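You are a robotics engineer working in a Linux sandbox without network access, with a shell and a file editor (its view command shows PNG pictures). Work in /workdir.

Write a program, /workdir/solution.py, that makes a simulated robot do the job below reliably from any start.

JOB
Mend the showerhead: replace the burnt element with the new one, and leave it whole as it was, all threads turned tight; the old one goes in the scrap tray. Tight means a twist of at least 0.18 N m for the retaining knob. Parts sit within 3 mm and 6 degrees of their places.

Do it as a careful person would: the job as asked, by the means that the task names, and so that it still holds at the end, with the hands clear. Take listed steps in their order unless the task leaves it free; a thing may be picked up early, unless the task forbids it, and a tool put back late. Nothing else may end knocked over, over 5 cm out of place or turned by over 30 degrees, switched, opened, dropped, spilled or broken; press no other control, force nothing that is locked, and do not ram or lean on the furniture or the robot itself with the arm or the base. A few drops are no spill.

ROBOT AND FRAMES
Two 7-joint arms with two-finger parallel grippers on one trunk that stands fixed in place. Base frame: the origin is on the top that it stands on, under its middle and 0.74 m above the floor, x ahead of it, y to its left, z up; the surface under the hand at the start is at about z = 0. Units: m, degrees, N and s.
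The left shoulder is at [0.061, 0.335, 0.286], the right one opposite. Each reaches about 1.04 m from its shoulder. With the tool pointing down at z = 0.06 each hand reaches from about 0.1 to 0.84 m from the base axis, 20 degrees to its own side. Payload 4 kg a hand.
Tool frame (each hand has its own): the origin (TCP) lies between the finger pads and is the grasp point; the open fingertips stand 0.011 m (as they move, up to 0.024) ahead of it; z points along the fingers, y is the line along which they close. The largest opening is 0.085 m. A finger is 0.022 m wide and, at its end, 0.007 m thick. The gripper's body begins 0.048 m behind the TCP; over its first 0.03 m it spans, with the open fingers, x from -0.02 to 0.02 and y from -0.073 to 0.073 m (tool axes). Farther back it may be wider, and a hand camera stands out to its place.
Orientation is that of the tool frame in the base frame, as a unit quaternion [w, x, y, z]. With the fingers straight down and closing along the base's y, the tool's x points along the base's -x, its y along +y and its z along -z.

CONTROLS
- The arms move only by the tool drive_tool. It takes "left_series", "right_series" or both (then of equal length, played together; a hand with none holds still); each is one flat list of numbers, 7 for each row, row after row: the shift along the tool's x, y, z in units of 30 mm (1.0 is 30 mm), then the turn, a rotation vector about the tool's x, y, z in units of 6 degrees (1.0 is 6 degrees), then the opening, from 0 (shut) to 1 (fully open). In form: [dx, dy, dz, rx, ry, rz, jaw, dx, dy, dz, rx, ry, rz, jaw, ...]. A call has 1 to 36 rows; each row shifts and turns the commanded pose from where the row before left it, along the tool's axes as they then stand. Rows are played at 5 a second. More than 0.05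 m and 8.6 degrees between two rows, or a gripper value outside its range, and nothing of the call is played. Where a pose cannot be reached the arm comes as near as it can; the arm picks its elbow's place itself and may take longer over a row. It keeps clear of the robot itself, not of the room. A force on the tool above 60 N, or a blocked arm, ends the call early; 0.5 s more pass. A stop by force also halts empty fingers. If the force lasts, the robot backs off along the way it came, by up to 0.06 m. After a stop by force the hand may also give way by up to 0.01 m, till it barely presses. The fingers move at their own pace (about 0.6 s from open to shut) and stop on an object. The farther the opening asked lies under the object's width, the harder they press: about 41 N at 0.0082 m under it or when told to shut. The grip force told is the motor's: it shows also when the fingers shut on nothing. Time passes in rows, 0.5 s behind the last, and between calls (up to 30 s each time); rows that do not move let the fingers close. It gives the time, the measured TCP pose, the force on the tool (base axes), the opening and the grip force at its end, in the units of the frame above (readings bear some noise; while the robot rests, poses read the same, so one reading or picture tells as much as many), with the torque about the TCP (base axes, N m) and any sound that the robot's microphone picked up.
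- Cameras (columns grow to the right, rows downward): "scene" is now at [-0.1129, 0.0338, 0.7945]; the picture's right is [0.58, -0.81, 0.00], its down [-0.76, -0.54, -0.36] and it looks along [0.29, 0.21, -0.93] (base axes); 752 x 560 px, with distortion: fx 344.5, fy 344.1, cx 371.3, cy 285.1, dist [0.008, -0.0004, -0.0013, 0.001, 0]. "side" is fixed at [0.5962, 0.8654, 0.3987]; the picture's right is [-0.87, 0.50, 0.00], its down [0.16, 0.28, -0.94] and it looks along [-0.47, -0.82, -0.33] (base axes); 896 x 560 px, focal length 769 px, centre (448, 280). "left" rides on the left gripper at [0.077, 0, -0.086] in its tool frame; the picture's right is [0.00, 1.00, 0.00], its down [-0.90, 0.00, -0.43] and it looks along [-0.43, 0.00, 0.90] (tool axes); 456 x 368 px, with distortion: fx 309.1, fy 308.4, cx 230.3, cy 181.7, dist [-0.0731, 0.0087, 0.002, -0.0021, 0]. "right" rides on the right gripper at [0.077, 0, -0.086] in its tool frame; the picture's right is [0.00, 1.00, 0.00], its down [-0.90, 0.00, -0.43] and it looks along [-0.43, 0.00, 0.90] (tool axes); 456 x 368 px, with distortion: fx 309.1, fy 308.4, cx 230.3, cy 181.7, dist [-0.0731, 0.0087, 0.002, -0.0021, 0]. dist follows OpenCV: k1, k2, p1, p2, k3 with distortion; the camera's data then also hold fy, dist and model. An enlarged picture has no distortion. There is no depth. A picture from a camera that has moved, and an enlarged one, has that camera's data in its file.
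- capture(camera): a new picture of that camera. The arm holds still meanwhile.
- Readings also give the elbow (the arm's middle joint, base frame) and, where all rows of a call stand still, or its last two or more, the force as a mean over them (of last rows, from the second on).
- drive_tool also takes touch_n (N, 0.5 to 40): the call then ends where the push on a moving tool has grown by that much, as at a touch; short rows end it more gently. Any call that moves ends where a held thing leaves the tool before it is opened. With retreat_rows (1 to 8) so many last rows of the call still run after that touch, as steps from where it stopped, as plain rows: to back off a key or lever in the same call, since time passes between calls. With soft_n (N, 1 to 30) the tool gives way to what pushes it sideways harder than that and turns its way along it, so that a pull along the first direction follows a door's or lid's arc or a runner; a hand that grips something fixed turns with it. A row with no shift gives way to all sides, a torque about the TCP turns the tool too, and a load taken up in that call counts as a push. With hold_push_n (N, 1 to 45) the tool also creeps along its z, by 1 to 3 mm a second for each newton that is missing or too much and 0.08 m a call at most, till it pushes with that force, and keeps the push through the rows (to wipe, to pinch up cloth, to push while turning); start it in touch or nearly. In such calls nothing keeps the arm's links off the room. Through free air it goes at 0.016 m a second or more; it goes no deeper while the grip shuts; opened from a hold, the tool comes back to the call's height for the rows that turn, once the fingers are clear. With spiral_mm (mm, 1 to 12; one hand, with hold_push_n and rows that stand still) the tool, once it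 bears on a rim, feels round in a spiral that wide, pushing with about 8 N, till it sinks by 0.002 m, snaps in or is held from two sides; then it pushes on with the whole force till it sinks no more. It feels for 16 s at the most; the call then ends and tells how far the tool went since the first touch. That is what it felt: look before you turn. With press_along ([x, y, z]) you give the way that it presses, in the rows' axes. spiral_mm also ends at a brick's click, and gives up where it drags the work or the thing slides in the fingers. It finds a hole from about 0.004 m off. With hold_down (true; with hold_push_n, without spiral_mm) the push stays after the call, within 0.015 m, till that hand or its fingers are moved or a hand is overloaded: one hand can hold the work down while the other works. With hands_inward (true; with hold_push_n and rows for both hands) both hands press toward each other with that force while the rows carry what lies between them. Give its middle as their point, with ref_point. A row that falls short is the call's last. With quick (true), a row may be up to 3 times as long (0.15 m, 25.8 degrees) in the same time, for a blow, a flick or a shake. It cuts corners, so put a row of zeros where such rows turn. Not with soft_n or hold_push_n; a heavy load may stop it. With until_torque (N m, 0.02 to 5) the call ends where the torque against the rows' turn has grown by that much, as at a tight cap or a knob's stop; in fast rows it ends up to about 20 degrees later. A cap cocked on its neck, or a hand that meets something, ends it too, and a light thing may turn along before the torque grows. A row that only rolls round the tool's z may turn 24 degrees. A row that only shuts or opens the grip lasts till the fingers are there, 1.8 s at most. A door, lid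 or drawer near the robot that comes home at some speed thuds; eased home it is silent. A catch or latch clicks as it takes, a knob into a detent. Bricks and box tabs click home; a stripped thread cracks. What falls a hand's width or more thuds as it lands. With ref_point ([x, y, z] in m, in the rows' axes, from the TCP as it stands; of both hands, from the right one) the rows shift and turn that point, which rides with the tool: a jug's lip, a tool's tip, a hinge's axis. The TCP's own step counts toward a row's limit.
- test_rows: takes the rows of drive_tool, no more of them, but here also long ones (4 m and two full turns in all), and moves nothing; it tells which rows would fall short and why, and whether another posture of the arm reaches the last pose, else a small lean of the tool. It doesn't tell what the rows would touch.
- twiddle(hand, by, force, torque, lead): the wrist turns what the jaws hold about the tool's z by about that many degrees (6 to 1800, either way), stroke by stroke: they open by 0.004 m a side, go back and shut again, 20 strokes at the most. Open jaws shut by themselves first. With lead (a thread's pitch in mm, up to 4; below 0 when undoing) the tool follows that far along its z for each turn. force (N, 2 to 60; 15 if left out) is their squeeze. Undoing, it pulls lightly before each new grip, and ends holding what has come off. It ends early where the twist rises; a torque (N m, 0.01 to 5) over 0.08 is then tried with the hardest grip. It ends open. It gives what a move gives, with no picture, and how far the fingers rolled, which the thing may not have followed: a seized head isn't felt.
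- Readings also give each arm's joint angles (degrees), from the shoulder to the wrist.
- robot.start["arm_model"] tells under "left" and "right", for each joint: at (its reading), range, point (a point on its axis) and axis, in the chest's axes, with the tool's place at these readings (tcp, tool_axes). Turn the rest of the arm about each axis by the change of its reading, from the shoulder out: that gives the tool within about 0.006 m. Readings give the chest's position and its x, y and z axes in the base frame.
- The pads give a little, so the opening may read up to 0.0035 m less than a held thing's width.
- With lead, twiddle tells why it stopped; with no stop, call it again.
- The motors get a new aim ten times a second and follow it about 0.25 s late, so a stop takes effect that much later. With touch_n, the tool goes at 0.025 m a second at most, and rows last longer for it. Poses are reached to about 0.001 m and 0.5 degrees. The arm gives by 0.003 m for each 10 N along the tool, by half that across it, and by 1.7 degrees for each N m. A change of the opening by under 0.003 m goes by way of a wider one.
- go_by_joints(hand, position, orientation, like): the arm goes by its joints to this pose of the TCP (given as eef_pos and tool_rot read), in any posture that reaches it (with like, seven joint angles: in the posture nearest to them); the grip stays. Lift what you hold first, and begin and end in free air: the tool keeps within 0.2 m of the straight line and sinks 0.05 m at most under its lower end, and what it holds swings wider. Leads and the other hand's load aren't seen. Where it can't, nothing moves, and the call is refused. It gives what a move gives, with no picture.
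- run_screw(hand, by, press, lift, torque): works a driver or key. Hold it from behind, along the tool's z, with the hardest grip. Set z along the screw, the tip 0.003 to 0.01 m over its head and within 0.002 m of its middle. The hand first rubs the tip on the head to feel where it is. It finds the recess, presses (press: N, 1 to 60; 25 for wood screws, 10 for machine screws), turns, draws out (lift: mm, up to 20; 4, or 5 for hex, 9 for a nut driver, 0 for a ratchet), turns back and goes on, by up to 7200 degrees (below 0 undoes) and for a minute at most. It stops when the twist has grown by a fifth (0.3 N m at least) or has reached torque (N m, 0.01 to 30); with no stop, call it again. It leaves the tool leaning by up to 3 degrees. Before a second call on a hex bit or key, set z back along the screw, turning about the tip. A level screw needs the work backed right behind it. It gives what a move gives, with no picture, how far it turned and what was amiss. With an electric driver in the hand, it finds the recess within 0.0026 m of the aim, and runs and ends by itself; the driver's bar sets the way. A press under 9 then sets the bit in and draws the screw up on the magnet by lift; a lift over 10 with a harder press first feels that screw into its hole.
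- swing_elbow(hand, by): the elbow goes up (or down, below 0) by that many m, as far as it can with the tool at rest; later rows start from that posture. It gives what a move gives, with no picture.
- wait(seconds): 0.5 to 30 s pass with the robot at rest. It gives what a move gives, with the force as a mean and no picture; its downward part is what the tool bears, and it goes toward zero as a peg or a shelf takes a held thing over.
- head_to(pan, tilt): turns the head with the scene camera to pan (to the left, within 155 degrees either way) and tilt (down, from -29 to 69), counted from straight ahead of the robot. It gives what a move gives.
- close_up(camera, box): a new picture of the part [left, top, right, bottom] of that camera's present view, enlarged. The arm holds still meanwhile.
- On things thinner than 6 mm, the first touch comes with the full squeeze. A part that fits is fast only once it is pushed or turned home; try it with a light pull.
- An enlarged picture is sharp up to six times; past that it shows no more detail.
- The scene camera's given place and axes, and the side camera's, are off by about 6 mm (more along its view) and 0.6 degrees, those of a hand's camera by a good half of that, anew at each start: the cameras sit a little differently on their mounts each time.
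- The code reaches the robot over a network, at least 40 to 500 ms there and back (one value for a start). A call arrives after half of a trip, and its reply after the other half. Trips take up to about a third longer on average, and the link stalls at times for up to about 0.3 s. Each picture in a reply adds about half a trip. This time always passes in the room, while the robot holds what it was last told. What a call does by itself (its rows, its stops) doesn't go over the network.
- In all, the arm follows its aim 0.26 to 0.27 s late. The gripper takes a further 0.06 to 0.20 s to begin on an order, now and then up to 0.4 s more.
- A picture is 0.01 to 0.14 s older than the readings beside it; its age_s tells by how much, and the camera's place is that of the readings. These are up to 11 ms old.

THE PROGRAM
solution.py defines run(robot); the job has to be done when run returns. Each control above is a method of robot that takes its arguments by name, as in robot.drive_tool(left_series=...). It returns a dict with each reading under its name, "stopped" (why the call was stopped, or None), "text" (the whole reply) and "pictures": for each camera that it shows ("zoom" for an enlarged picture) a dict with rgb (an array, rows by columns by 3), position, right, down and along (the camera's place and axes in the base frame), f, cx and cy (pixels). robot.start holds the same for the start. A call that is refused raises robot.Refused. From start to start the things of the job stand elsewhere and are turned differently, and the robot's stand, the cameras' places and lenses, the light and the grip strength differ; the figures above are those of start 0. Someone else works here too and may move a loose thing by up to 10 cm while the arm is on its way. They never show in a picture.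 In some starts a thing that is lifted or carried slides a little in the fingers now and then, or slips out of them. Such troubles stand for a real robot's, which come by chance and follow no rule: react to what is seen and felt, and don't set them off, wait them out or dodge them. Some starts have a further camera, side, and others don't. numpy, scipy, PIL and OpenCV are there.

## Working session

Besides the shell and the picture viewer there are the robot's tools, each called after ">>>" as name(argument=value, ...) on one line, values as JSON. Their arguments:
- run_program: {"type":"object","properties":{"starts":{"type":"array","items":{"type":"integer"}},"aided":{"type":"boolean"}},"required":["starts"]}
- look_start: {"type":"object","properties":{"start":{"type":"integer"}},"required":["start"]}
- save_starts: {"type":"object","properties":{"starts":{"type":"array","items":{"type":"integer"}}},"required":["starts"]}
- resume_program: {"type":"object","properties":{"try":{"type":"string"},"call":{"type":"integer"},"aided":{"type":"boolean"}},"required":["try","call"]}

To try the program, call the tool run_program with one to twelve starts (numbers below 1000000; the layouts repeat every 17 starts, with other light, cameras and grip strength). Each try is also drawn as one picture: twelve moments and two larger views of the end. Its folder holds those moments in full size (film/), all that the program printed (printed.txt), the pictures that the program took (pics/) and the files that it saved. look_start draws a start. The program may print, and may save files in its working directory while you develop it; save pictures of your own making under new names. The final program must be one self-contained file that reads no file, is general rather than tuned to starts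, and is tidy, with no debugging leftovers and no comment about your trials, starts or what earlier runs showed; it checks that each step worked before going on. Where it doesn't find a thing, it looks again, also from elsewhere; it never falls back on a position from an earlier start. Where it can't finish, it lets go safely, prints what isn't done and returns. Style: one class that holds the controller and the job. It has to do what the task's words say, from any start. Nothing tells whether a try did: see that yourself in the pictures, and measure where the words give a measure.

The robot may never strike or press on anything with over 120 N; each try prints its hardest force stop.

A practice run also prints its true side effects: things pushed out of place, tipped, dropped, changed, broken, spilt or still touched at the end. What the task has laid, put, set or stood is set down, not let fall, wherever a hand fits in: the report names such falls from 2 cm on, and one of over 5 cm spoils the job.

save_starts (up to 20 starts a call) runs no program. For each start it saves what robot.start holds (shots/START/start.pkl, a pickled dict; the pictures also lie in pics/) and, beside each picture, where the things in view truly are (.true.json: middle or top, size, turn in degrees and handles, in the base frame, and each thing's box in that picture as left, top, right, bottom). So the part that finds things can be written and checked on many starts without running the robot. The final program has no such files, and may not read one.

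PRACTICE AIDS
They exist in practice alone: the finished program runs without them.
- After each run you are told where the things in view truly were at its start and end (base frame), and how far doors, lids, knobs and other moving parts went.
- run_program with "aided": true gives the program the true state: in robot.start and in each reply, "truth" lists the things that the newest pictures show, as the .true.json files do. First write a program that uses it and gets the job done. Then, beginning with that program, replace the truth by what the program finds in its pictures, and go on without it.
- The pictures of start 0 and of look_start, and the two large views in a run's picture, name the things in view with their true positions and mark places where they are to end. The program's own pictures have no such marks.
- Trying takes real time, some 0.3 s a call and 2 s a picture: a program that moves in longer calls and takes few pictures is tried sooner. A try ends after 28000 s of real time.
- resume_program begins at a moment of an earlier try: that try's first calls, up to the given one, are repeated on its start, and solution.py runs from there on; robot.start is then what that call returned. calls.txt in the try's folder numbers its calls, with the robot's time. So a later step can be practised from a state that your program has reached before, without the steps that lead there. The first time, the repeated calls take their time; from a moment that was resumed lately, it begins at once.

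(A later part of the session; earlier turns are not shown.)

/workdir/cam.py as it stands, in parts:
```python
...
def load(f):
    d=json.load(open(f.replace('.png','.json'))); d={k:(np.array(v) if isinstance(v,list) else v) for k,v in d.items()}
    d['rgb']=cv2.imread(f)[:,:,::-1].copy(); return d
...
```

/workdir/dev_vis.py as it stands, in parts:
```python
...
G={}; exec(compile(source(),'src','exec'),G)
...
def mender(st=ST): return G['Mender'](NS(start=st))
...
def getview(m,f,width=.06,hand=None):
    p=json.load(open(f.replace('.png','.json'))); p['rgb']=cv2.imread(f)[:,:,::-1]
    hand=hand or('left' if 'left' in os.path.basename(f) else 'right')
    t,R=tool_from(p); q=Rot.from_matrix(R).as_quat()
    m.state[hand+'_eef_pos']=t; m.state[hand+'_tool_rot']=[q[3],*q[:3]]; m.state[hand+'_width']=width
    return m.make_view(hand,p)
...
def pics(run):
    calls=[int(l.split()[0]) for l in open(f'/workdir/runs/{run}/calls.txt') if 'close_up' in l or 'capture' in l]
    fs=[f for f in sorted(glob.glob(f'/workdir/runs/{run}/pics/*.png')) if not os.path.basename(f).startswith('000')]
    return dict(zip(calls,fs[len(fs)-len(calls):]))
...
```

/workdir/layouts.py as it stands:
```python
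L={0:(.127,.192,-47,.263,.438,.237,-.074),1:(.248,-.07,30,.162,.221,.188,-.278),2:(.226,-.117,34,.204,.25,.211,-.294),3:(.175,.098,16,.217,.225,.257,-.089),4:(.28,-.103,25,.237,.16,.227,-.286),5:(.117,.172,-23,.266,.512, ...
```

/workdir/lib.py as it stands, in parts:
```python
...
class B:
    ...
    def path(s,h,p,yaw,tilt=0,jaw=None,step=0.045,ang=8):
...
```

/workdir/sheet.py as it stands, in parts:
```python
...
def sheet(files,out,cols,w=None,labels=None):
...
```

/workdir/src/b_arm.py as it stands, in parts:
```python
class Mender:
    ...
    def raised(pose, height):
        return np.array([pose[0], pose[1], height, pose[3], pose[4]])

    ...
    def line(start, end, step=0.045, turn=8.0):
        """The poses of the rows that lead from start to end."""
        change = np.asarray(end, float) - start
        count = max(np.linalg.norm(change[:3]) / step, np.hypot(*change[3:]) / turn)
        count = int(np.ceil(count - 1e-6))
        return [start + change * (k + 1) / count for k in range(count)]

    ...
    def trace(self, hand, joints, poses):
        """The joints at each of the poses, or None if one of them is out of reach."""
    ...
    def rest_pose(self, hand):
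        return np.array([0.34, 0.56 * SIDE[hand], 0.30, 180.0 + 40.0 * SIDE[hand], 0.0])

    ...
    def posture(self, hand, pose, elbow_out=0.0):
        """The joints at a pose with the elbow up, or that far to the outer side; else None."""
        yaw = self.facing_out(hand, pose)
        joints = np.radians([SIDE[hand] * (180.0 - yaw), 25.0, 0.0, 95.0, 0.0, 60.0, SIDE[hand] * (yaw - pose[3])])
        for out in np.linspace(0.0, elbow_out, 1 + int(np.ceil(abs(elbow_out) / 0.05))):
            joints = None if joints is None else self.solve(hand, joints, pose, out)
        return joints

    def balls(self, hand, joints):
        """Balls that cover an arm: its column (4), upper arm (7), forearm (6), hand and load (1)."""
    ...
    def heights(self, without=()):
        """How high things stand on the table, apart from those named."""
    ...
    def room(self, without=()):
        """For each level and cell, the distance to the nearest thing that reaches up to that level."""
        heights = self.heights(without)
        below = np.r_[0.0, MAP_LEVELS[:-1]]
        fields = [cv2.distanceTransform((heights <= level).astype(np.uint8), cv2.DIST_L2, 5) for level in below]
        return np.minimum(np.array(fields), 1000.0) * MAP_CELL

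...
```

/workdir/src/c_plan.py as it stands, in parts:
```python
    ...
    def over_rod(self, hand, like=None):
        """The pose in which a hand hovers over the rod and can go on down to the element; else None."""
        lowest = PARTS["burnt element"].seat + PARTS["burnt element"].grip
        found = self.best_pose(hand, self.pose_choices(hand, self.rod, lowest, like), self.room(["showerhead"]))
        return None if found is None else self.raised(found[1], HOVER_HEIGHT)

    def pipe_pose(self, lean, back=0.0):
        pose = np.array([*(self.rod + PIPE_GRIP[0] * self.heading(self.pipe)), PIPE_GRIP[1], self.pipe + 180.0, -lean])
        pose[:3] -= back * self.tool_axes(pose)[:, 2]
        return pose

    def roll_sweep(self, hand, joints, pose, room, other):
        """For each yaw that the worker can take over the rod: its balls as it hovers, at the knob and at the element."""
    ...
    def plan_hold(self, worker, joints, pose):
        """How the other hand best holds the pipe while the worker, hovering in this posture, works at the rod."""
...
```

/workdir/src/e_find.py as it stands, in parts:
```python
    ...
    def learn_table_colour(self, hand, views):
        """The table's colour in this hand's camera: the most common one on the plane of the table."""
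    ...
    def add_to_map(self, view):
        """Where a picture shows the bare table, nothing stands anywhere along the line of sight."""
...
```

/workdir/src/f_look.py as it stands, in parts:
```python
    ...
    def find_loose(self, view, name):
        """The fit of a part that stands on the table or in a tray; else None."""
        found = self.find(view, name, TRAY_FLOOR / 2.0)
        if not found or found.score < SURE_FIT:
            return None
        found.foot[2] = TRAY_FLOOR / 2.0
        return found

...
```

```bash
cd /workdir; cat t11.py | head -40; cat > t22.py <<'E'
# replay the survey of a run from its pictures
from dev_vis import *
import sys
def survey(run,n):
    m=mender(pickle.load(open(f'shots/{n%17}/start.pkl','rb'))); P=pics(run); fs=[f for c,f in P.items() if c<=23 and 'zoom' not in f]
    views=[getview(m,f,.085) for f in fs]
    for h in ('left','right'): m.learn_table_colour(h,[v for v in views if v.hand==h])
    heads=list(filter(None,map(m.find_showerhead,views))); _,m.rod,m.pipe=max(heads,key=lambda h:h[0])
    m.loose['new element']=max(filter(None,(m.find_loose(v,'new element') for v in views)),key=m.merit).foot
    m.tray=max([c for c in map(m.find_scrap_tray,views) if c is not None],key=np.sum)
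    for v in views: m.add_to_map(v)
    print([(round(a,2),b,round(c)) for a,b,c in heads]); return m,views
def show(m):
    H=m.heights(); im=cv2.applyColorMap(np.uint8(np.sqrt(H/.27)*255),cv2.COLORMAP_TURBO); im[m.open_at[0]&(H==0)]=(255,255,255); im=cv2.resize(im,None,fx=3,fy=3,interpolation=0)
    return np.ascontiguousarray(im[::-1,::-1])
if __name__=='__main__':
    n=int(sys.argv[2]); m,views=survey(f'{sys.argv[1]}_start{n}',n)
    pickle.dump({k:getattr(m,k) for k in('rod','pipe','loose','tray','ground','open_at','in_tray','covered')},open(f'v/map{n}.pkl','wb'))
    from sheet import sheet
    sheet([show(m)]+[v.rgb[:,:,::-1].astype(np.uint8) for v in views],'v/a.png',3,560)
E
python3 t22.py 018 29
```

```text
from dev_vis import *
from layouts import L
from t10 import views
import time,sys
for s in (0,1,2,4,5,6,8,9,12,13,14,16):
    m=mender(); V=views(m,s); l=L[s]; t0=time.time()
    for h in('left','right'): m.learn_table_colour(h,[v for v in V if v.hand==h])
    H=[m.find_showerhead(v) for v in V]
    f=lambda r,xy: '-' if r is None else f"{np.linalg.norm(r.foot[:2]-xy)*1000:.0f}/{r.score:.2f}/{r.points}"
    _,m.rod,m.pipe=max(filter(None,H),key=lambda h:h[0])
    E=[m.find(v,'new element',.002) for v in V]; Tr=[m.find_scrap_tray(v) for v in V]
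    print(s,'head',*['-' if h is None else f"{np.linalg.norm(h[1]-l[:2])*1000:.0f}/{m.wrap(h[2]-l[2]):.0f}/{h[0]:.2f}" for h in H],'el',*[f(r,l[3:5]) for r in E],'tray',sum(c is not None for c in Tr),round(time.time()-t0,1))
    e=max(filter(None,E),key=m.merit,default=None)
    if e: m.loose['new element']=e.foot
    m.tray=max([c for c in Tr if c is not None],key=np.sum)
    for v in V: m.add_to_map(v)
    pickle.dump({k:getattr(m,k) for k in('rod','pipe','loose','tray','ground','open_at','covered','in_tray','table_colour')},open(f'v/map{s}.pkl','wb'))
[(0.97, array([ 0.1859, -0.089 ]), 5), (1.2, array([ 0.177 , -0.0868]), 4)]
```

View /workdir/v/a.png

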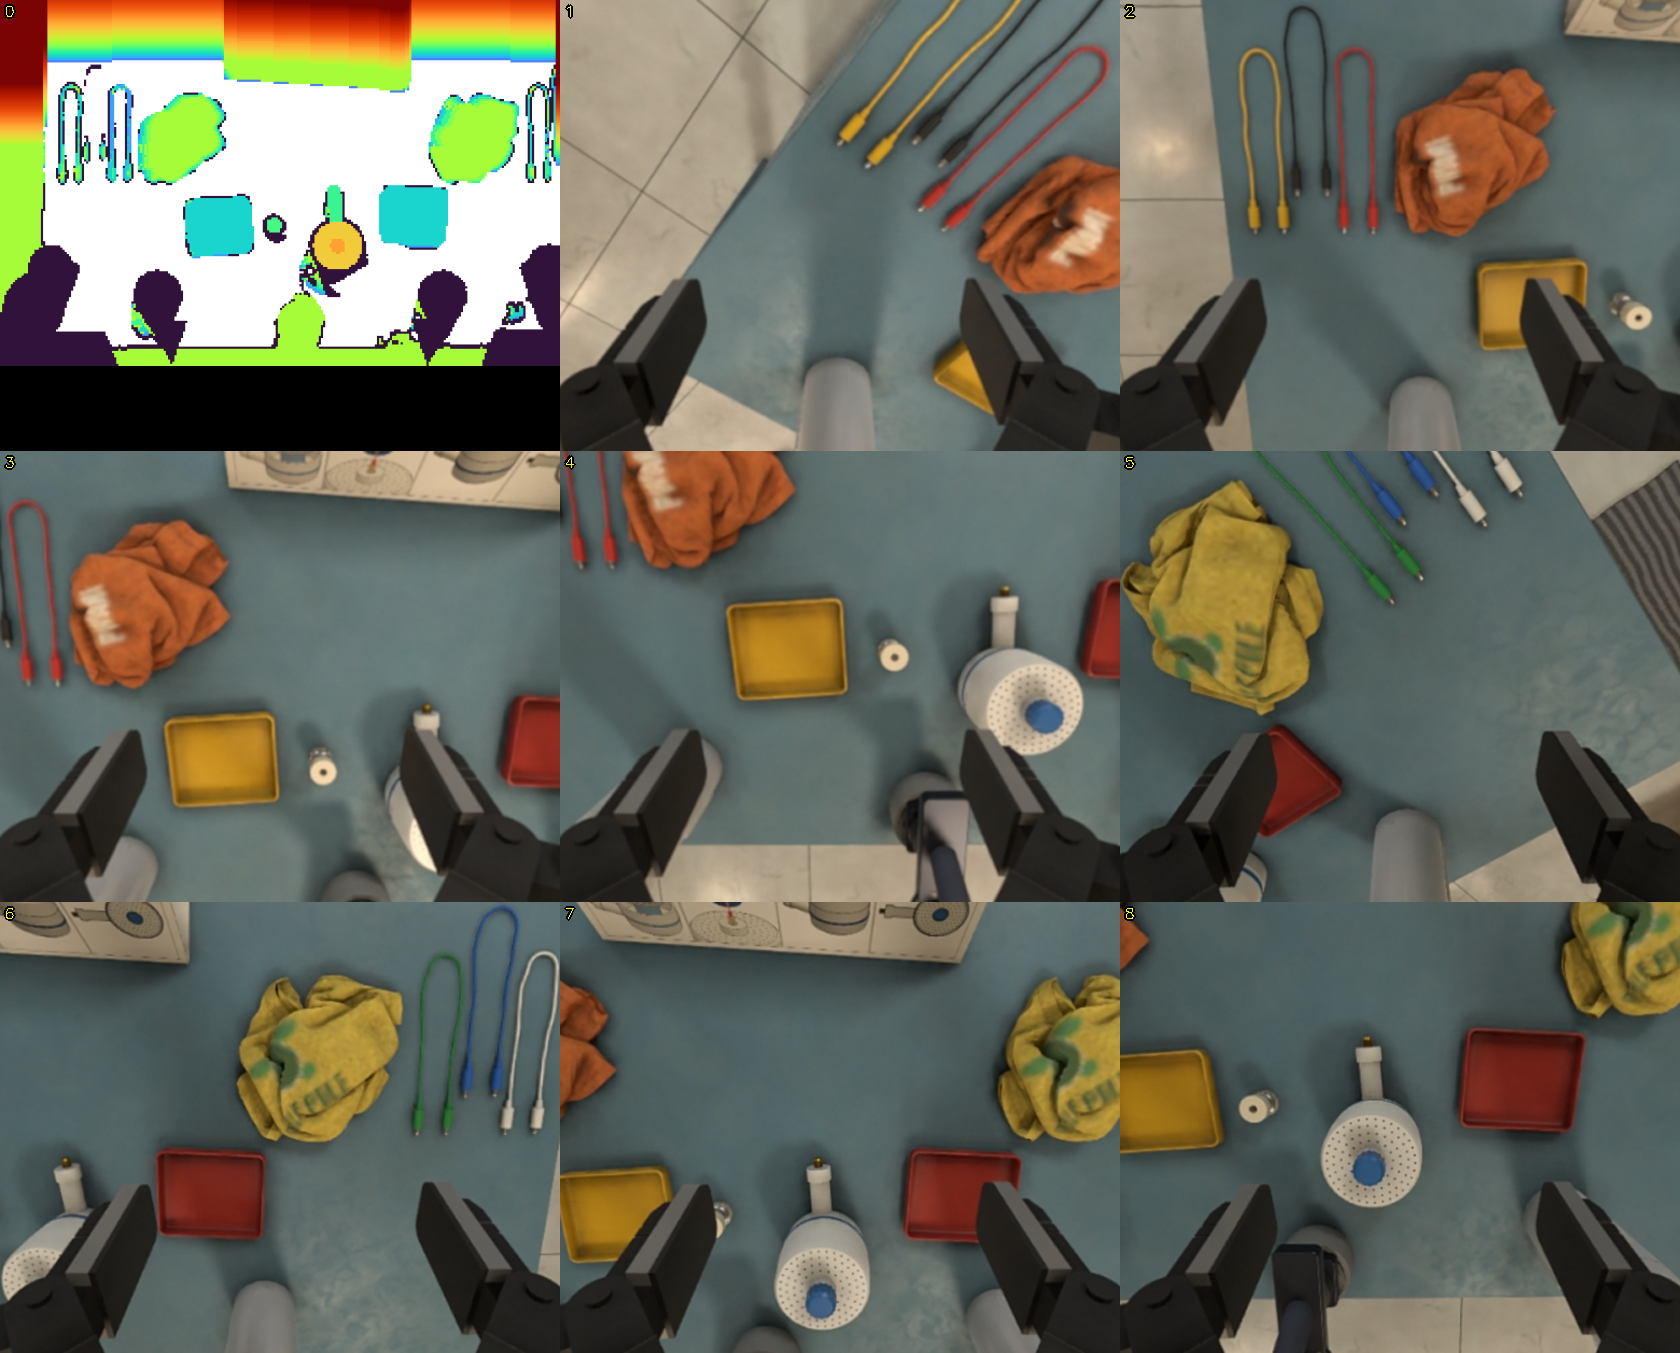

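```bash
cd /workdir; cat > /tmp/y.py <<'E'
import sys; sys.path.insert(0,'/workdir')
from dev_vis import *
m=mender(pickle.load(open('shots/12/start.pkl','rb')))
for f in ('v/map29.pkl','v/map12.pkl'):
    m.__dict__.update(pickle.load(open(f,'rb'))); print(m.rod,m.pipe)
    for h in('left','right'):
        hv=m.over_rod(h); j=m.posture(h,hv); o=G['OTHER'][h]; room=m.room(['showerhead'])
        sw=m.roll_sweep(h,j,hv,room,m.balls(o,m.posture(o,m.rest_pose(o)))); print(h,hv,len(sw),sw and (sw[0][0],sw[-1][0]),m.plan_hold(h,j,hv))
        for e in (0,.1,.17,.22,.26):
          for lean in (36,30,25):
            near=m.pipe_pose(lean,.13); high=m.raised(near,.2335); en=m.posture(o,high,e); inw=None if en is None else m.trace(o,en,m.line(high,near)+m.line(near,m.pipe_pose(lean)))
            print('   ',e,lean,None if en is None else np.degrees(en).round(), inw is not None,end=';')
          print()
E
python3 /tmp/y.py
```

```text
[ 0.177  -0.0868] 3.786272410834876
left [  0.177   -0.0868   0.2    125.6598   0.    ] 32 (-78.34016359651203, 293.659836403488) None
    0 36 [ 31.  36.   1.  80. -16.  96. -23.] True;    0 30 [ 33.  31.   1.  86. -14.  90. -24.] True;    0 25 [ 35.  27.   1.  91. -13.  84. -26.] True;
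    0.1 36 [ 10.  42. -37.  79.   1.  94. -42.] True;    0.1 30 [  9.  37. -38.  85.   2.  88. -43.] True;    0.1 25 [  8.  33. -40.  90.   4.  83. -45.] True;
    0.17 36 [ -0.  52. -63.  79.  15.  96. -57.] True;    0.17 30 [ -1.  46. -63.  85.  16.  90. -58.] True;    0.17 25 [ -2.  42. -64.  90.  17.  85. -60.] True;
    0.22 36 [ -4.  65. -87.  79.  31. 103. -75.] True;    0.22 30 [ -5.  58. -83.  85.  29.  96. -73.] True;    0.22 25 [ -6.  53. -81.  90.  28.  90. -73.] True;
    0.26 36 None False;    0.26 30 None False;    0.26 25 None False;
right [  0.177   -0.0868   0.2    224.3489   0.    ] 28 (80.34894156015926, 404.34894156015923) None
    0 36 [ 41.  46.   1.  61. -25. 100. -42.] True;    0 30 [ 44.  42.   1.  67. -22.  93. -43.] True;    0 25 [ 46.  38.   1.  71. -19.  88. -45.] True;
    0.1 36 [ 24.  52. -41.  60.   0.  95. -61.] True;    0.1 30 [ 25.  48. -40.  66.   2.  90. -62.] True;    0.1 25 [ 26.  44. -39.  70.   4.  85. -64.] True;
    0.17 36 [ 16.  67. -80.  59.  30. 101. -82.] True;    0.17 30 [ 16.  59. -72.  65.  26.  94. -80.] True;    0.17 25 [ 17.  55. -69.  70.  25.  89. -81.] True;
    0.22 36 None False;    0.22 30 None False;    0.22 25 None False;
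    0.26 36 None False;    0.26 30 None False;    0.26 25 None False;
[ 0.1808 -0.0833] 3.372352202430527
left [  0.1808  -0.0833   0.2    126.2679   0.    ] 31 (-77.73207199261205, 282.2679280073879) namespace(score=4.42, holder='right', elbow_out=0.0, lean=36.0, wait_yaw=126.26792800738795, stroke=(6.267928007387951, 246.26792800738795))
    0 36 [ 31.  37.   1.  79. -16.  97. -23.] True;    0 30 [ 33.  32.   1.  85. -14.  90. -25.] True;    0 25 [ 35.  27.   1.  90. -13.  84. -26.] True;
    0.1 36 [ 10.  42. -37.  78.   1.  94. -42.] True;    0.1 30 [  9.  37. -38.  84.   2.  88. -43.] True;    0.1 25 [  9.  33. -40.  89.   4.  83. -45.] True;
    0.17 36 [ -0.  52. -63.  78.  15.  96. -58.] True;    0.17 30 [ -1.  47. -63.  84.  16.  90. -59.] True;    0.17 25 [ -2.  43. -64.  89.  17.  85. -60.] True;
    0.22 36 [ -4.  67. -89.  78.  32. 104. -77.] True;    0.22 30 [ -5.  59. -83.  84.  29.  96. -74.] True;    0.22 25 [ -6.  53. -82.  89.  29.  91. -74.] True;
    0.26 36 None False;    0.26 30 None False;    0.26 25 None False;
right [  0.1808  -0.0833   0.2    223.9643   0.    ] 28 (79.96425362518482, 403.9642536251848) namespace(score=4.42, holder='left', elbow_out=0.0, lean=36.0, wait_yaw=223.96425362518482, stroke=(115.96425362518482, 355.9642536251848))
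    0 36 [ 41.  47.   1.  60. -25. 100. -42.] True;    0 30 [ 44.  42.   1.  66. -22.  94. -43.] True;    0 25 [ 46.  38.   1.  71. -19.  88. -45.] True;
    0.1 36 [ 24.  53. -41.  59.   1.  96. -61.] True;    0.1 30 [ 25.  48. -40.  65.   2.  90. -62.] True;    0.1 25 [ 26.  44. -39.  70.   4.  86. -64.] True;
    0.17 36 [ 15.  68. -82.  58.  31. 102. -82.] True;    0.17 30 [ 16.  60. -73.  65.  26.  95. -80.] True;    0.17 25 [ 17.  55. -69.  69.  26.  90. -80.] True;
    0.22 36 None False;    0.22 30 None False;    0.22 25 None False;
    0.26 36 None False;    0.26 30 None False;    0.26 25 None False;
```

```bash
cd /workdir && ls && wc -l src/*.py && cat src/a_head.py src/b_arm.py
```

```text
cam.py
d1.py
dev_truth.py
dev_vis.py
e1.py
e10.py
e11.py
e12.py
e13.py
e14.py
e2.py
e3.py
e4.py
e5.py
e6.py
e7.py
e8.py
e9.py
kin.py
layouts.py
lib.py
log.txt
mk.sh
mkdev.sh
mock.py
mount3.npy
pics
runs
sheet.py
shots
sim.py
solution.py
src
start0
t1.py
t10.py
t11.py
t12.py
t13.py
t14.py
t15.py
t16.py
t17.py
t18.py
t19.py
t2.py
t20.py
t21.py
t22.py
t3.py
t4.py
t5.py
t6.py
t7.py
t8.py
t9.py
v
  137 src/a_head.py
  315 src/b_arm.py
  171 src/c_plan.py
  244 src/d_see.py
  222 src/e_find.py
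  183 src/f_look.py
  281 src/g_handle.py
  198 src/h_job.py
 1751 total
"""Mend the showerhead: swap its burnt element for the new one and build it up again.

One hand (the worker) takes the parts off the rod, sets them on free places of the
table and puts them back. The other hand (the holder) steadies the showerhead by its
pipe while the knob is turned and while the burnt element is pulled.

A pose is [x, y, z, yaw, tilt]: the TCP, the turn about the vertical (180 puts the
hand's camera on the side away from the robot; it is never wrapped) and the lean about
the line along which the fingers close. Lengths are in m, angles in degrees.
"""
import itertools
from functools import partial
from types import SimpleNamespace

import cv2
import numpy as np
from scipy import ndimage, optimize
from scipy.spatial.distance import cdist

HANDS = ("left", "right")
OTHER = {"left": "right", "right": "left"}
SIDE = {"left": 1.0, "right": -1.0}
UP = np.array([0.0, 0.0, 1.0])
FULL_OPENING = 0.085
MAX_ROWS = 36
TRAVEL_HEIGHT = 0.15          # fingertips and loads pass over the showerhead at this height
HOVER_HEIGHT = 0.20           # the TCP waits and looks over the rod at this height
ELBOW_CHOICES = (0.0, 0.10, -0.10, 0.20)      # how far the elbow may be put to the outer side
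GRASP_TILTS = (0.0, 15.0, -15.0, 30.0, -30.0, 40.0, -40.0)
TRAY_TILTS = (0.0, 10.0, -10.0, 20.0, -20.0)
MOST_TILT = 10.0              # a part that leans more in the fingers is set down and taken anew
FINGER_ROOM = 0.015           # how much wider than a part the fingers open
TRIES = 4                     # for each step of the job
TIP_AHEAD = 0.0235            # from the TCP to the fingertips

# Balls (x, y, z, radius) that cover a hand, in its tool frame, and the camera post.
HAND_BALLS = np.array([
    [0, 0.023, 0.008, 0.015], [0, -0.023, 0.008, 0.015],
    [0, 0.034, -0.024, 0.022], [0, -0.034, -0.024, 0.022],
    [0, 0.040, -0.058, 0.026], [0, -0.040, -0.058, 0.026],
    [0, 0, -0.088, 0.042], [0, 0, -0.130, 0.044], [-0.034, 0, -0.102, 0.030],
    [0.050, 0, -0.112, 0.022], [0.085, 0, -0.097, 0.027],
    [0.052, 0.024, -0.160, 0.026], [0.052, -0.024, -0.160, 0.026],
    [0, 0, -0.180, 0.046], [0, 0, -0.240, 0.046]])
POST_BALLS = np.array(
    [[0, 0, 0.025, 0.055], [0.030, 0, 0.080, 0.042], [-0.030, 0, 0.080, 0.042]]
    + [[-0.26 * (z - 0.09), 0, z, 0.032] for z in np.arange(0.13, 0.80, 0.05)])

# Poses (x, y, z, turn, tilt) from which the left hand looks at the table; the right one mirrors them.
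SURVEYS = (
    ((0.40, 0.36, 0.38, 0.0, 12.0), (0.38, 0.11, 0.38, 0.0, 15.0), (0.25, 0.12, 0.38, 0.0, 12.0)),
    ((0.30, 0.62, 0.36, 70.0, 10.0), (0.33, 0.40, 0.36, -30.0, 0.0), (0.30, 0.20, 0.36, 30.0, 0.0),
     (0.22, 0.00, 0.36, -50.0, 10.0), (0.14, 0.10, 0.36, -80.0, 0.0)))

# The map of the table: its corner, cell size and cells, and the heights that it tells apart.
MAP_CORNER = np.array([-0.10, -0.60])
MAP_CELL = 0.005
MAP_SHAPE = (170, 260)
MAP_LEVELS = np.array([0.012, 0.025, 0.04, 0.055, 0.07, 0.09, 0.11, 0.135, 0.16, 0.19, 0.225, 0.27])
OPEN_LEVELS = np.array([0.0, 0.012, 0.025, 0.04, 0.055])
CLUTTER_HEIGHT = 0.07
TRAY_HEIGHT = 0.024
TRAY_FLOOR = 0.004
LEAFLET_FROM = 0.36
LEAFLET_SLOPE = 1.4
LEAFLET_HEIGHT = 0.27

# The showerhead's pipe and thread.
PIPE_HEIGHT = 0.022
PIPE_END = 0.127
PIPE_GRIP = (0.085, 0.030)    # the holder's TCP: distance from the rod, height
PIPE_APPROACH = 0.13
PIPE_WIDTH = 0.024
PIPE_OPENING = 0.051
HOLDER_WAY = 0.28              # this far from the rod, the holder is low over the table
ROD_TOP = 0.128
THREAD_START = 0.1235         # the height of the knob's foot where the thread takes
PITCH = 0.00125
MOST_TURNS = 11.0
ROLL_STEP = 12.0
TIGHT_TORQUE = 0.30

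# The parts. radius, height: outline; seat: height of the foot on the showerhead;
# grip: TCP above the foot; width: between the pads.
PARTS = {
    "knob": SimpleNamespace(radius=0.016, height=0.018, seat=0.116, grip=0.027, width=0.032),
    "rose": SimpleNamespace(radius=0.055, height=0.050, seat=0.066, grip=0.063, width=0.032),
    "strainer": SimpleNamespace(radius=0.043, height=0.016, seat=0.082, grip=0.029, width=0.022),
    "chamber": SimpleNamespace(radius=0.024, height=0.052, seat=0.030, grip=0.058, width=0.048),
    "burnt element": SimpleNamespace(radius=0.016, height=0.044, seat=0.030, grip=0.054, width=0.032),
    "new element": SimpleNamespace(radius=0.016, height=0.044, seat=0.030, grip=0.054, width=0.032),
}

# Colours, counted from that of the table: the logs of red and of blue over green, their tolerance,
# and the least and the most of the log of green.
COLOURS = {
    "table": (0.0, 0.0, 0.09, -0.65, 1.0), "nearly table": (0.0, 0.0, 0.16, -0.9, 1.0),
    "blue": (-0.24, 0.28, 0.22, -1.2, 1.0),
    "pale": (0.22, -0.12, 0.14, -0.45, 2.0), "grey": (0.17, -0.06, 0.11, -0.8, 0.6),
    "dark": (0.3, -0.12, 0.25, -3.0, -0.2),
    "red": (1.02, -0.2, 0.26, -2.0, 1.0), "yellow": (0.43, -1.25, 0.28, -2.0, 1.0)}
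GOOD_FIT = 0.5                # for a thing at its expected place
SURE_FIT = 0.66               # for a thing found anywhere
CAMERA_DOUBT = [-0.012, -0.006, 0.0, 0.006, 0.012]      # how far off in height things may seem before calibration
TILT_DOUBT = 0.05             # a held part counts as tipped only if that fits this much better

# What the things look like. sections: (z, radius, z, radius) of the solid pieces, from the foot up;
# rings: (z, radius) of the edges; face: (z, inner and outer radius) of a top face of the given colour.
SHAPES = {
    "knob": SimpleNamespace(
        sections=[(0.0, 0.0161, 0.015, 0.0161)], rings=[(0.0, 0.0161), (0.015, 0.0161), (0.018, 0.0119)],
        face=(0.018, 0.002, 0.011), colour="blue"),
    "rose": SimpleNamespace(
        sections=[(0.0, 0.055, 0.033, 0.0537), (0.038, 0.016, 0.050, 0.016)],
        rings=[(0.0, 0.055), (0.033, 0.0537), (0.050, 0.016), (0.050, 0.0048)],
        face=(0.038, 0.027, 0.043), colour="pale", dots=(0.038, np.array([0.023, 0.031, 0.039, 0.046]))),
    "strainer": SimpleNamespace(
        sections=[(0.0, 0.043, 0.004, 0.043), (0.004, 0.011, 0.016, 0.011)],
        rings=[(0.004, 0.043), (0.016, 0.011), (0.016, 0.0052)], face=(0.004, 0.016, 0.040), colour="grey"),
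    "chamber": SimpleNamespace(
        sections=[(0.0, 0.024, 0.052, 0.024)], rings=[(0.0, 0.024), (0.052, 0.024), (0.052, 0.0058)],
        face=(0.052, 0.010, 0.020), colour="blue"),
    "burnt element": SimpleNamespace(
        sections=[(0.0, 0.016, 0.044, 0.016)], rings=[(0.0, 0.016), (0.044, 0.016), (0.044, 0.005)],
        face=(0.044, 0.008, 0.013), colour="dark"),
    "new element": SimpleNamespace(
        sections=[(0.0, 0.016, 0.005, 0.016), (0.005, 0.015, 0.030, 0.015), (0.030, 0.016, 0.044, 0.016)],
        rings=[(0.0, 0.016), (0.030, 0.016), (0.044, 0.016), (0.044, 0.005)],
        face=(0.044, 0.008, 0.013), colour="pale"),
    "body": SimpleNamespace(
        sections=[(0.0, 0.055, 0.030, 0.055), (0.030, 0.004, 0.1265, 0.004)],
        rings=[(0.066, 0.055), (0.066, 0.050), (0.128, 0.003)], face=(0.066, 0.0515, 0.0535), colour="pale"),
    "pipe": SimpleNamespace(
        sections=[(0.055, 0.012, 0.099, 0.012), (0.099, 0.015, 0.115, 0.015)],
        rings=[(0.099, 0.015), (0.115, 0.015)]),
}


class Mender:
    """The controller of both arms and the job that they do."""

    def __init__(self, robot):
        self.robot = robot
        self.state = dict(robot.start)
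        self.arms = {hand: self.read_arm_model(hand) for hand in HANDS}
        self.aim, self.sent = {}, {}
        for hand in HANDS:
            self.adopt_reading(hand, near_yaw=0.0)
        self.jaw = {hand: 1.0 for hand in HANDS}
        self.held = {hand: None for hand in HANDS}
        self.lenses = {hand: self.read_lens(hand) for hand in HANDS}
        self.mount = {}               # correction of each calibrated hand camera
        self.table_colour = {}
        self.ground = np.zeros(MAP_SHAPE)
        self.open_at = np.zeros((len(OPEN_LEVELS), *MAP_SHAPE), bool)
        self.covered, self.in_tray = np.zeros((2, *MAP_SHAPE), bool)
        self.loose = {}               # where the parts stand that are off the showerhead
        self.stack = ["burnt element", "chamber", "strainer", "rose", "knob"]
        self.parked_yaw = {}
        self.rod = self.pipe = self.tray = None
        self.worker = self.rod_yaw = None
        self.hold = None              # the plan by which the pipe is being held

    # ------------------------------------------------------------------ geometry

    @staticmethod
    def turn(vector):
        """The rotation matrix of a rotation vector (radians)."""
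        return cv2.Rodrigues(np.asarray(vector, float))[0]

    @staticmethod
    def turn_vector(matrix):
        return cv2.Rodrigues(np.ascontiguousarray(matrix))[0].ravel()

    @staticmethod
    def heading(angle):
        return np.array([np.cos(np.radians(angle)), np.sin(np.radians(angle))])

    @staticmethod
    def bearing(vector):
        return np.degrees(np.arctan2(vector[1], vector[0]))

    @staticmethod
    def wrap(angle):
        return (angle + 180.0) % 360.0 - 180.0

    def tool_axes(self, pose):
        yaw, tilt = np.radians(pose[3:])
        return self.turn([0, 0, yaw]) @ np.diag([-1.0, 1.0, -1.0]) @ self.turn([0, tilt, 0])

    @staticmethod
    def raised(pose, height):
        return np.array([pose[0], pose[1], height, pose[3], pose[4]])

    @staticmethod
    def line(start, end, step=0.045, turn=8.0):
        """The poses of the rows that lead from start to end."""
        change = np.asarray(end, float) - start
        count = max(np.linalg.norm(change[:3]) / step, np.hypot(*change[3:]) / turn)
        count = int(np.ceil(count - 1e-6))
        return [start + change * (k + 1) / count for k in range(count)]

    # ----------------------------------------------------------------- arm model

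    def read_arm_model(self, hand):
        model = self.robot.start["arm_model"][hand]
        chest = np.array(self.robot.start["chest position"])
        axes = np.array(model["axis"])
        points = np.array(model["point"]) + chest
        return SimpleNamespace(
            at=np.radians(model["at"]), range=np.radians(model["range"]), points=points,
            axes=axes / np.linalg.norm(axes, axis=1, keepdims=True), base=points[0, :2],
            tcp=np.array(model["tcp"]) + chest, tool=np.array(model["tool_axes"]).T)

    def joints(self, hand):
        return np.radians(self.state[hand + "_joint angles"])

    def chain(self, hand, joints):
        """Points and axes of the joints, the TCP and the tool's axes."""
        arm = self.arms[hand]
        rotation, shift = np.eye(3), np.zeros(3)
        points, axes = np.empty((7, 3)), np.empty((7, 3))
        for k in range(7):
            points[k] = rotation @ arm.points[k] + shift
            axes[k] = rotation @ arm.axes[k]
            step = self.turn(axes[k] * (joints[k] - arm.at[k]))
            rotation, shift = step @ rotation, step @ (shift - points[k]) + points[k]
        return points, axes, rotation @ arm.tcp + shift, rotation @ arm.tool

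    @staticmethod
    def outward(hand, points):
        """The level direction from the line of shoulder and wrist to the outer side of an arm."""
        side = SIDE[hand] * np.cross(UP, points[5] - points[1])
        return side / np.linalg.norm(side)

    def elbow_offset(self, hand, joints):
        points = self.chain(hand, joints)[0]
        return self.outward(hand, points) @ (points[3] - points[1])

    def solve(self, hand, joints, pose, elbow_out=None):
        """The joints at a pose, reached with the least motion, as the arm does it; else None.

        With elbow_out, the elbow is put that far to the outer side of the arm.
        """
        wanted = self.tool_axes(pose)
        for _ in range(5 if elbow_out is None else 25):
            points, axes, tcp, tool = self.chain(hand, joints)
            error = np.r_[pose[:3] - tcp, self.turn_vector(wanted @ tool.T)]
            jacobian = np.vstack([np.cross(axes, tcp - points).T, axes.T])
            if elbow_out is not None:
                outward = self.outward(hand, points)
                error = np.r_[error, elbow_out - outward @ (points[3] - points[1])]
                lever = np.cross(axes, points[3] - points) @ outward * (np.arange(7) < 3)
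                jacobian = np.vstack([jacobian, lever])
            if np.abs(error).max() < 1e-3:
                low, high = self.arms[hand].range.T
                margin = np.radians([4, 4, 4, 2, 4, 4, 6])
                bent = joints[3] > np.radians(18)
                return joints if bent and np.all((joints > low + margin) & (joints < high - margin)) else None
            damped = jacobian @ jacobian.T + 1e-5 * np.eye(len(error))
            joints = joints + np.clip(jacobian.T @ np.linalg.solve(damped, error), -0.3, 0.3)
        return None

    def trace(self, hand, joints, poses):
        """The joints at each of the poses, or None if one of them is out of reach."""
        postures = []
        for pose in poses:
            joints = self.solve(hand, joints, pose)
            if joints is None:
                return None
            postures.append(joints)
        return postures

    def rest_pose(self, hand):
        return np.array([0.34, 0.56 * SIDE[hand], 0.30, 180.0 + 40.0 * SIDE[hand], 0.0])

    def facing_out(self, hand, place):
        """The yaw at which the wrist is in the middle of its range."""
        return 180.0 + self.bearing(np.asarray(place[:2]) - self.arms[hand].base)

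    def posture(self, hand, pose, elbow_out=0.0):
        """The joints at a pose with the elbow up, or that far to the outer side; else None."""
        yaw = self.facing_out(hand, pose)
        joints = np.radians([SIDE[hand] * (180.0 - yaw), 25.0, 0.0, 95.0, 0.0, 60.0, SIDE[hand] * (yaw - pose[3])])
        for out in np.linspace(0.0, elbow_out, 1 + int(np.ceil(abs(elbow_out) / 0.05))):
            joints = None if joints is None else self.solve(hand, joints, pose, out)
        return joints

    def balls(self, hand, joints):
        """Balls that cover an arm: its column (4), upper arm (7), forearm (6), hand and load (1)."""
        points, _, tcp, tool = self.chain(hand, joints)
        column = [[*points[0, :2], z, 0.05] for z in (0.04, 0.10, 0.16, 0.22)]
        upper = np.c_[np.linspace(points[1], points[3], 7), [0.068, 0.062, 0.055, 0.048, 0.048, 0.055, 0.062]]
        fore = np.c_[np.linspace(points[3], points[5], 7)[1:], [0.05, 0.045, 0.042, 0.042, 0.048, 0.055]]
        tool_balls = np.c_[tcp + HAND_BALLS[:, :3] @ tool.T, HAND_BALLS[:, 3]]
        load = [*(tcp + 0.02 * tool[:, 2]), PARTS[self.held[hand].name].radius if self.held[hand] else 0.0]
        return np.vstack([column, upper, fore, tool_balls, load])

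    @staticmethod
    def gap(first, second):
        return (cdist(first[:, :3], second[:, :3]) - first[:, 3:] - second[:, 3]).min()

    def robot_gap(self, balls, other):
        """How far an arm keeps from its own column, the camera post and the other arm."""
        return min(self.gap(balls[16:], balls[:8]), self.gap(balls[4:], POST_BALLS), self.gap(balls[4:], other))

    # ------------------------------------------------------------ map of the table

    @staticmethod
    def map_points():
        cells = np.stack(np.indices(MAP_SHAPE), axis=-1)
        return MAP_CORNER + MAP_CELL * cells

    @staticmethod
    def map_cells(points):
        cells = np.rint((np.asarray(points)[..., :2] - MAP_CORNER) / MAP_CELL).astype(int)
        cells = np.clip(cells, 0, np.array(MAP_SHAPE) - 1)
        return cells[..., 0], cells[..., 1]

    @staticmethod
    def depth(cells):
        """For each of these cells, the distance from their edge."""
        return ndimage.distance_transform_edt(cells) * MAP_CELL

    def showerhead_distance(self, length=PIPE_END):
        """For each cell, the distance from the rod and from a line of this length along the pipe."""
        offset = self.map_points() - self.rod
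        along = np.clip(offset @ self.heading(self.pipe), 0.0, length)
        from_pipe = np.linalg.norm(offset - along[..., None] * self.heading(self.pipe), axis=-1)
        return np.linalg.norm(offset, axis=-1), from_pipe

    def heights(self, without=()):
        """How high things stand on the table, apart from those named."""
        heights = self.ground.copy()
        if "clutter" in without:
            heights[heights <= CLUTTER_HEIGHT] = np.minimum(heights[heights <= CLUTTER_HEIGHT], TRAY_HEIGHT)
        if self.rod is not None and "showerhead" not in without:
            from_rod, from_pipe = self.showerhead_distance()
            for inside, height in ((from_pipe < 0.016, 0.04), (from_rod < 0.057, 0.11), (from_rod < 0.018, 0.135)):
                heights[inside] = np.maximum(heights[inside], height)
        for name, place in self.loose.items():
            if name not in without:
                inside = np.linalg.norm(self.map_points() - place[:2], axis=-1) < PARTS[name].radius + 0.002
                heights[inside] = np.maximum(heights[inside], PARTS[name].height)
        return heights

    def room(self, without=()):
        """For each level and cell, the distance to the nearest thing that reaches up to that level."""
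        heights = self.heights(without)
        below = np.r_[0.0, MAP_LEVELS[:-1]]
        fields = [cv2.distanceTransform((heights <= level).astype(np.uint8), cv2.DIST_L2, 5) for level in below]
        return np.minimum(np.array(fields), 1000.0) * MAP_CELL

    def room_gap(self, room, balls):
        rows, columns = self.map_cells(balls)
        above = np.maximum(balls[:, 2] - MAP_LEVELS[:, None], 0.0)
        return (np.hypot(room[:, rows, columns], above) - balls[:, 3]).min()

    # -------------------------------------------------------------------- motion

    def call(self, control, **arguments):
        reply = getattr(self.robot, control)(**arguments)
        self.state.update(reply)
        return reply

    def measured(self, hand):
        """The TCP and the tool's axes as they read."""
        w, *vector = self.state[hand + "_tool_rot"]
        length = np.linalg.norm(vector)
        axes = self.turn(np.array(vector) * 2.0 * np.arctan2(length, w) / max(length, 1e-9))
        return np.array(self.state[hand + "_eef_pos"]), axes

    def adopt_reading(self, hand, near_yaw):
        tcp, axes = self.measured(hand)
        yaw = near_yaw + self.wrap(self.bearing(axes[:, 1]) - 90.0 - near_yaw)
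        tilt = np.degrees(np.arctan2(axes[2, 0], -axes[2, 2]))
        self.aim[hand] = np.r_[tcp, yaw, tilt]
        self.sent[hand] = (tcp, axes)

    def series(self, hand, poses, jaws):
        """The rows for drive_tool that lead through the poses."""
        tcp, axes = self.sent[hand]
        rows = []
        for pose, jaw in zip(poses, jaws):
            next_axes = self.tool_axes(pose)
            turn = np.degrees(self.turn_vector(axes.T @ next_axes))
            rows += [*(axes.T @ (pose[:3] - tcp) / 0.03), *(turn / 6.0), jaw]
            tcp, axes = pose[:3], next_axes
        return [round(float(value), 6) for value in rows]

    def drive(self, hand, poses, jaws=None, **options):
        """Play the poses. Tell whether a touch or torque that was asked for ended them early."""
        jaws = [self.jaw[hand]] * len(poses) if jaws is None else jaws
        for first in range(0, len(poses), MAX_ROWS):
            some, some_jaws = poses[first:first + MAX_ROWS], jaws[first:first + MAX_ROWS]
            start = self.aim[hand]
            reply = self.call("drive_tool", **{hand + "_series": self.series(hand, some, some_jaws)}, **options)
            self.jaw[hand] = some_jaws[-1]
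            short = "out of reach" in reply["text"]
            if not reply["stopped"] and not short:
                self.aim[hand] = np.array(some[-1])
                self.sent[hand] = (self.aim[hand][:3].copy(), self.tool_axes(some[-1]))
                continue
            asked = not short and "asked" in reply["stopped"]
            if asked and "touch_n" in options and self.adopt_touch(hand, start, some[-1]):
                return True
            joints_turn = [self.wrap(pose[3] - self.bearing(self.measured(hand)[1][:, 1]) + 90.0) for pose in some]
            self.adopt_reading(hand, near_yaw=some[int(np.argmin(np.abs(joints_turn)))][3])
            if not asked:
                raise RuntimeError(f"the {hand} arm was stopped: {reply['stopped'] or 'out of reach'}")
            return True
        return False

    def adopt_touch(self, hand, start, end):
        """After a touch, the commanded pose lies on the line of the rows, as far as the tool got."""
        length = np.linalg.norm(end[:3] - start[:3])
        if length < 1e-4:
            return False
        share = (self.measured(hand)[0] - start[:3]) @ (end[:3] - start[:3]) / length ** 2
        self.aim[hand] = start + (end - start) * share
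        self.sent[hand] = (self.aim[hand][:3].copy(), self.tool_axes(self.aim[hand]))
        return True

    def move(self, hand, pose, step=0.045, still=0, **options):
        return self.drive(hand, self.line(self.aim[hand], pose, step) + [np.array(pose)] * still, **options)

    def move_to_height(self, hand, height, step=0.045, still=0, **options):
        return self.move(hand, self.raised(self.aim[hand], height), step, still, **options)

    def set_jaw(self, hand, opening):
        self.drive(hand, [self.aim[hand]] * 2, [min(opening / FULL_OPENING, 1.0)] * 2)
        return self.state[hand + "_width"]

    def mean_force(self, hand):
        return np.array(self.state.get(hand + "_mean force") or self.state[hand + "_force"])

    def go_by_joints(self, hand, pose, joints):
        yaw, tilt = np.radians(pose[3:]) / 2.0 + [0.0, np.pi / 2.0]
        orientation = [np.cos(yaw) * np.cos(tilt), -np.sin(yaw) * np.sin(tilt),
                       np.cos(yaw) * np.sin(tilt), np.sin(yaw) * np.cos(tilt)]
        try:
            reply = self.call("go_by_joints", hand=hand, position=pose[:3].tolist(),
                              orientation=[float(value) for value in orientation], like=np.degrees(joints).tolist())
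        except self.robot.Refused:
            return False
        self.adopt_reading(hand, near_yaw=pose[3])
        if reply["stopped"] or np.linalg.norm(self.aim[hand][:3] - pose[:3]) > 0.01:
            raise RuntimeError(f"the {hand} arm was stopped on its way: {reply['stopped']}")
        self.aim[hand] = np.array(pose)
        self.sent[hand] = (pose[:3].copy(), self.tool_axes(pose))
        return True
```

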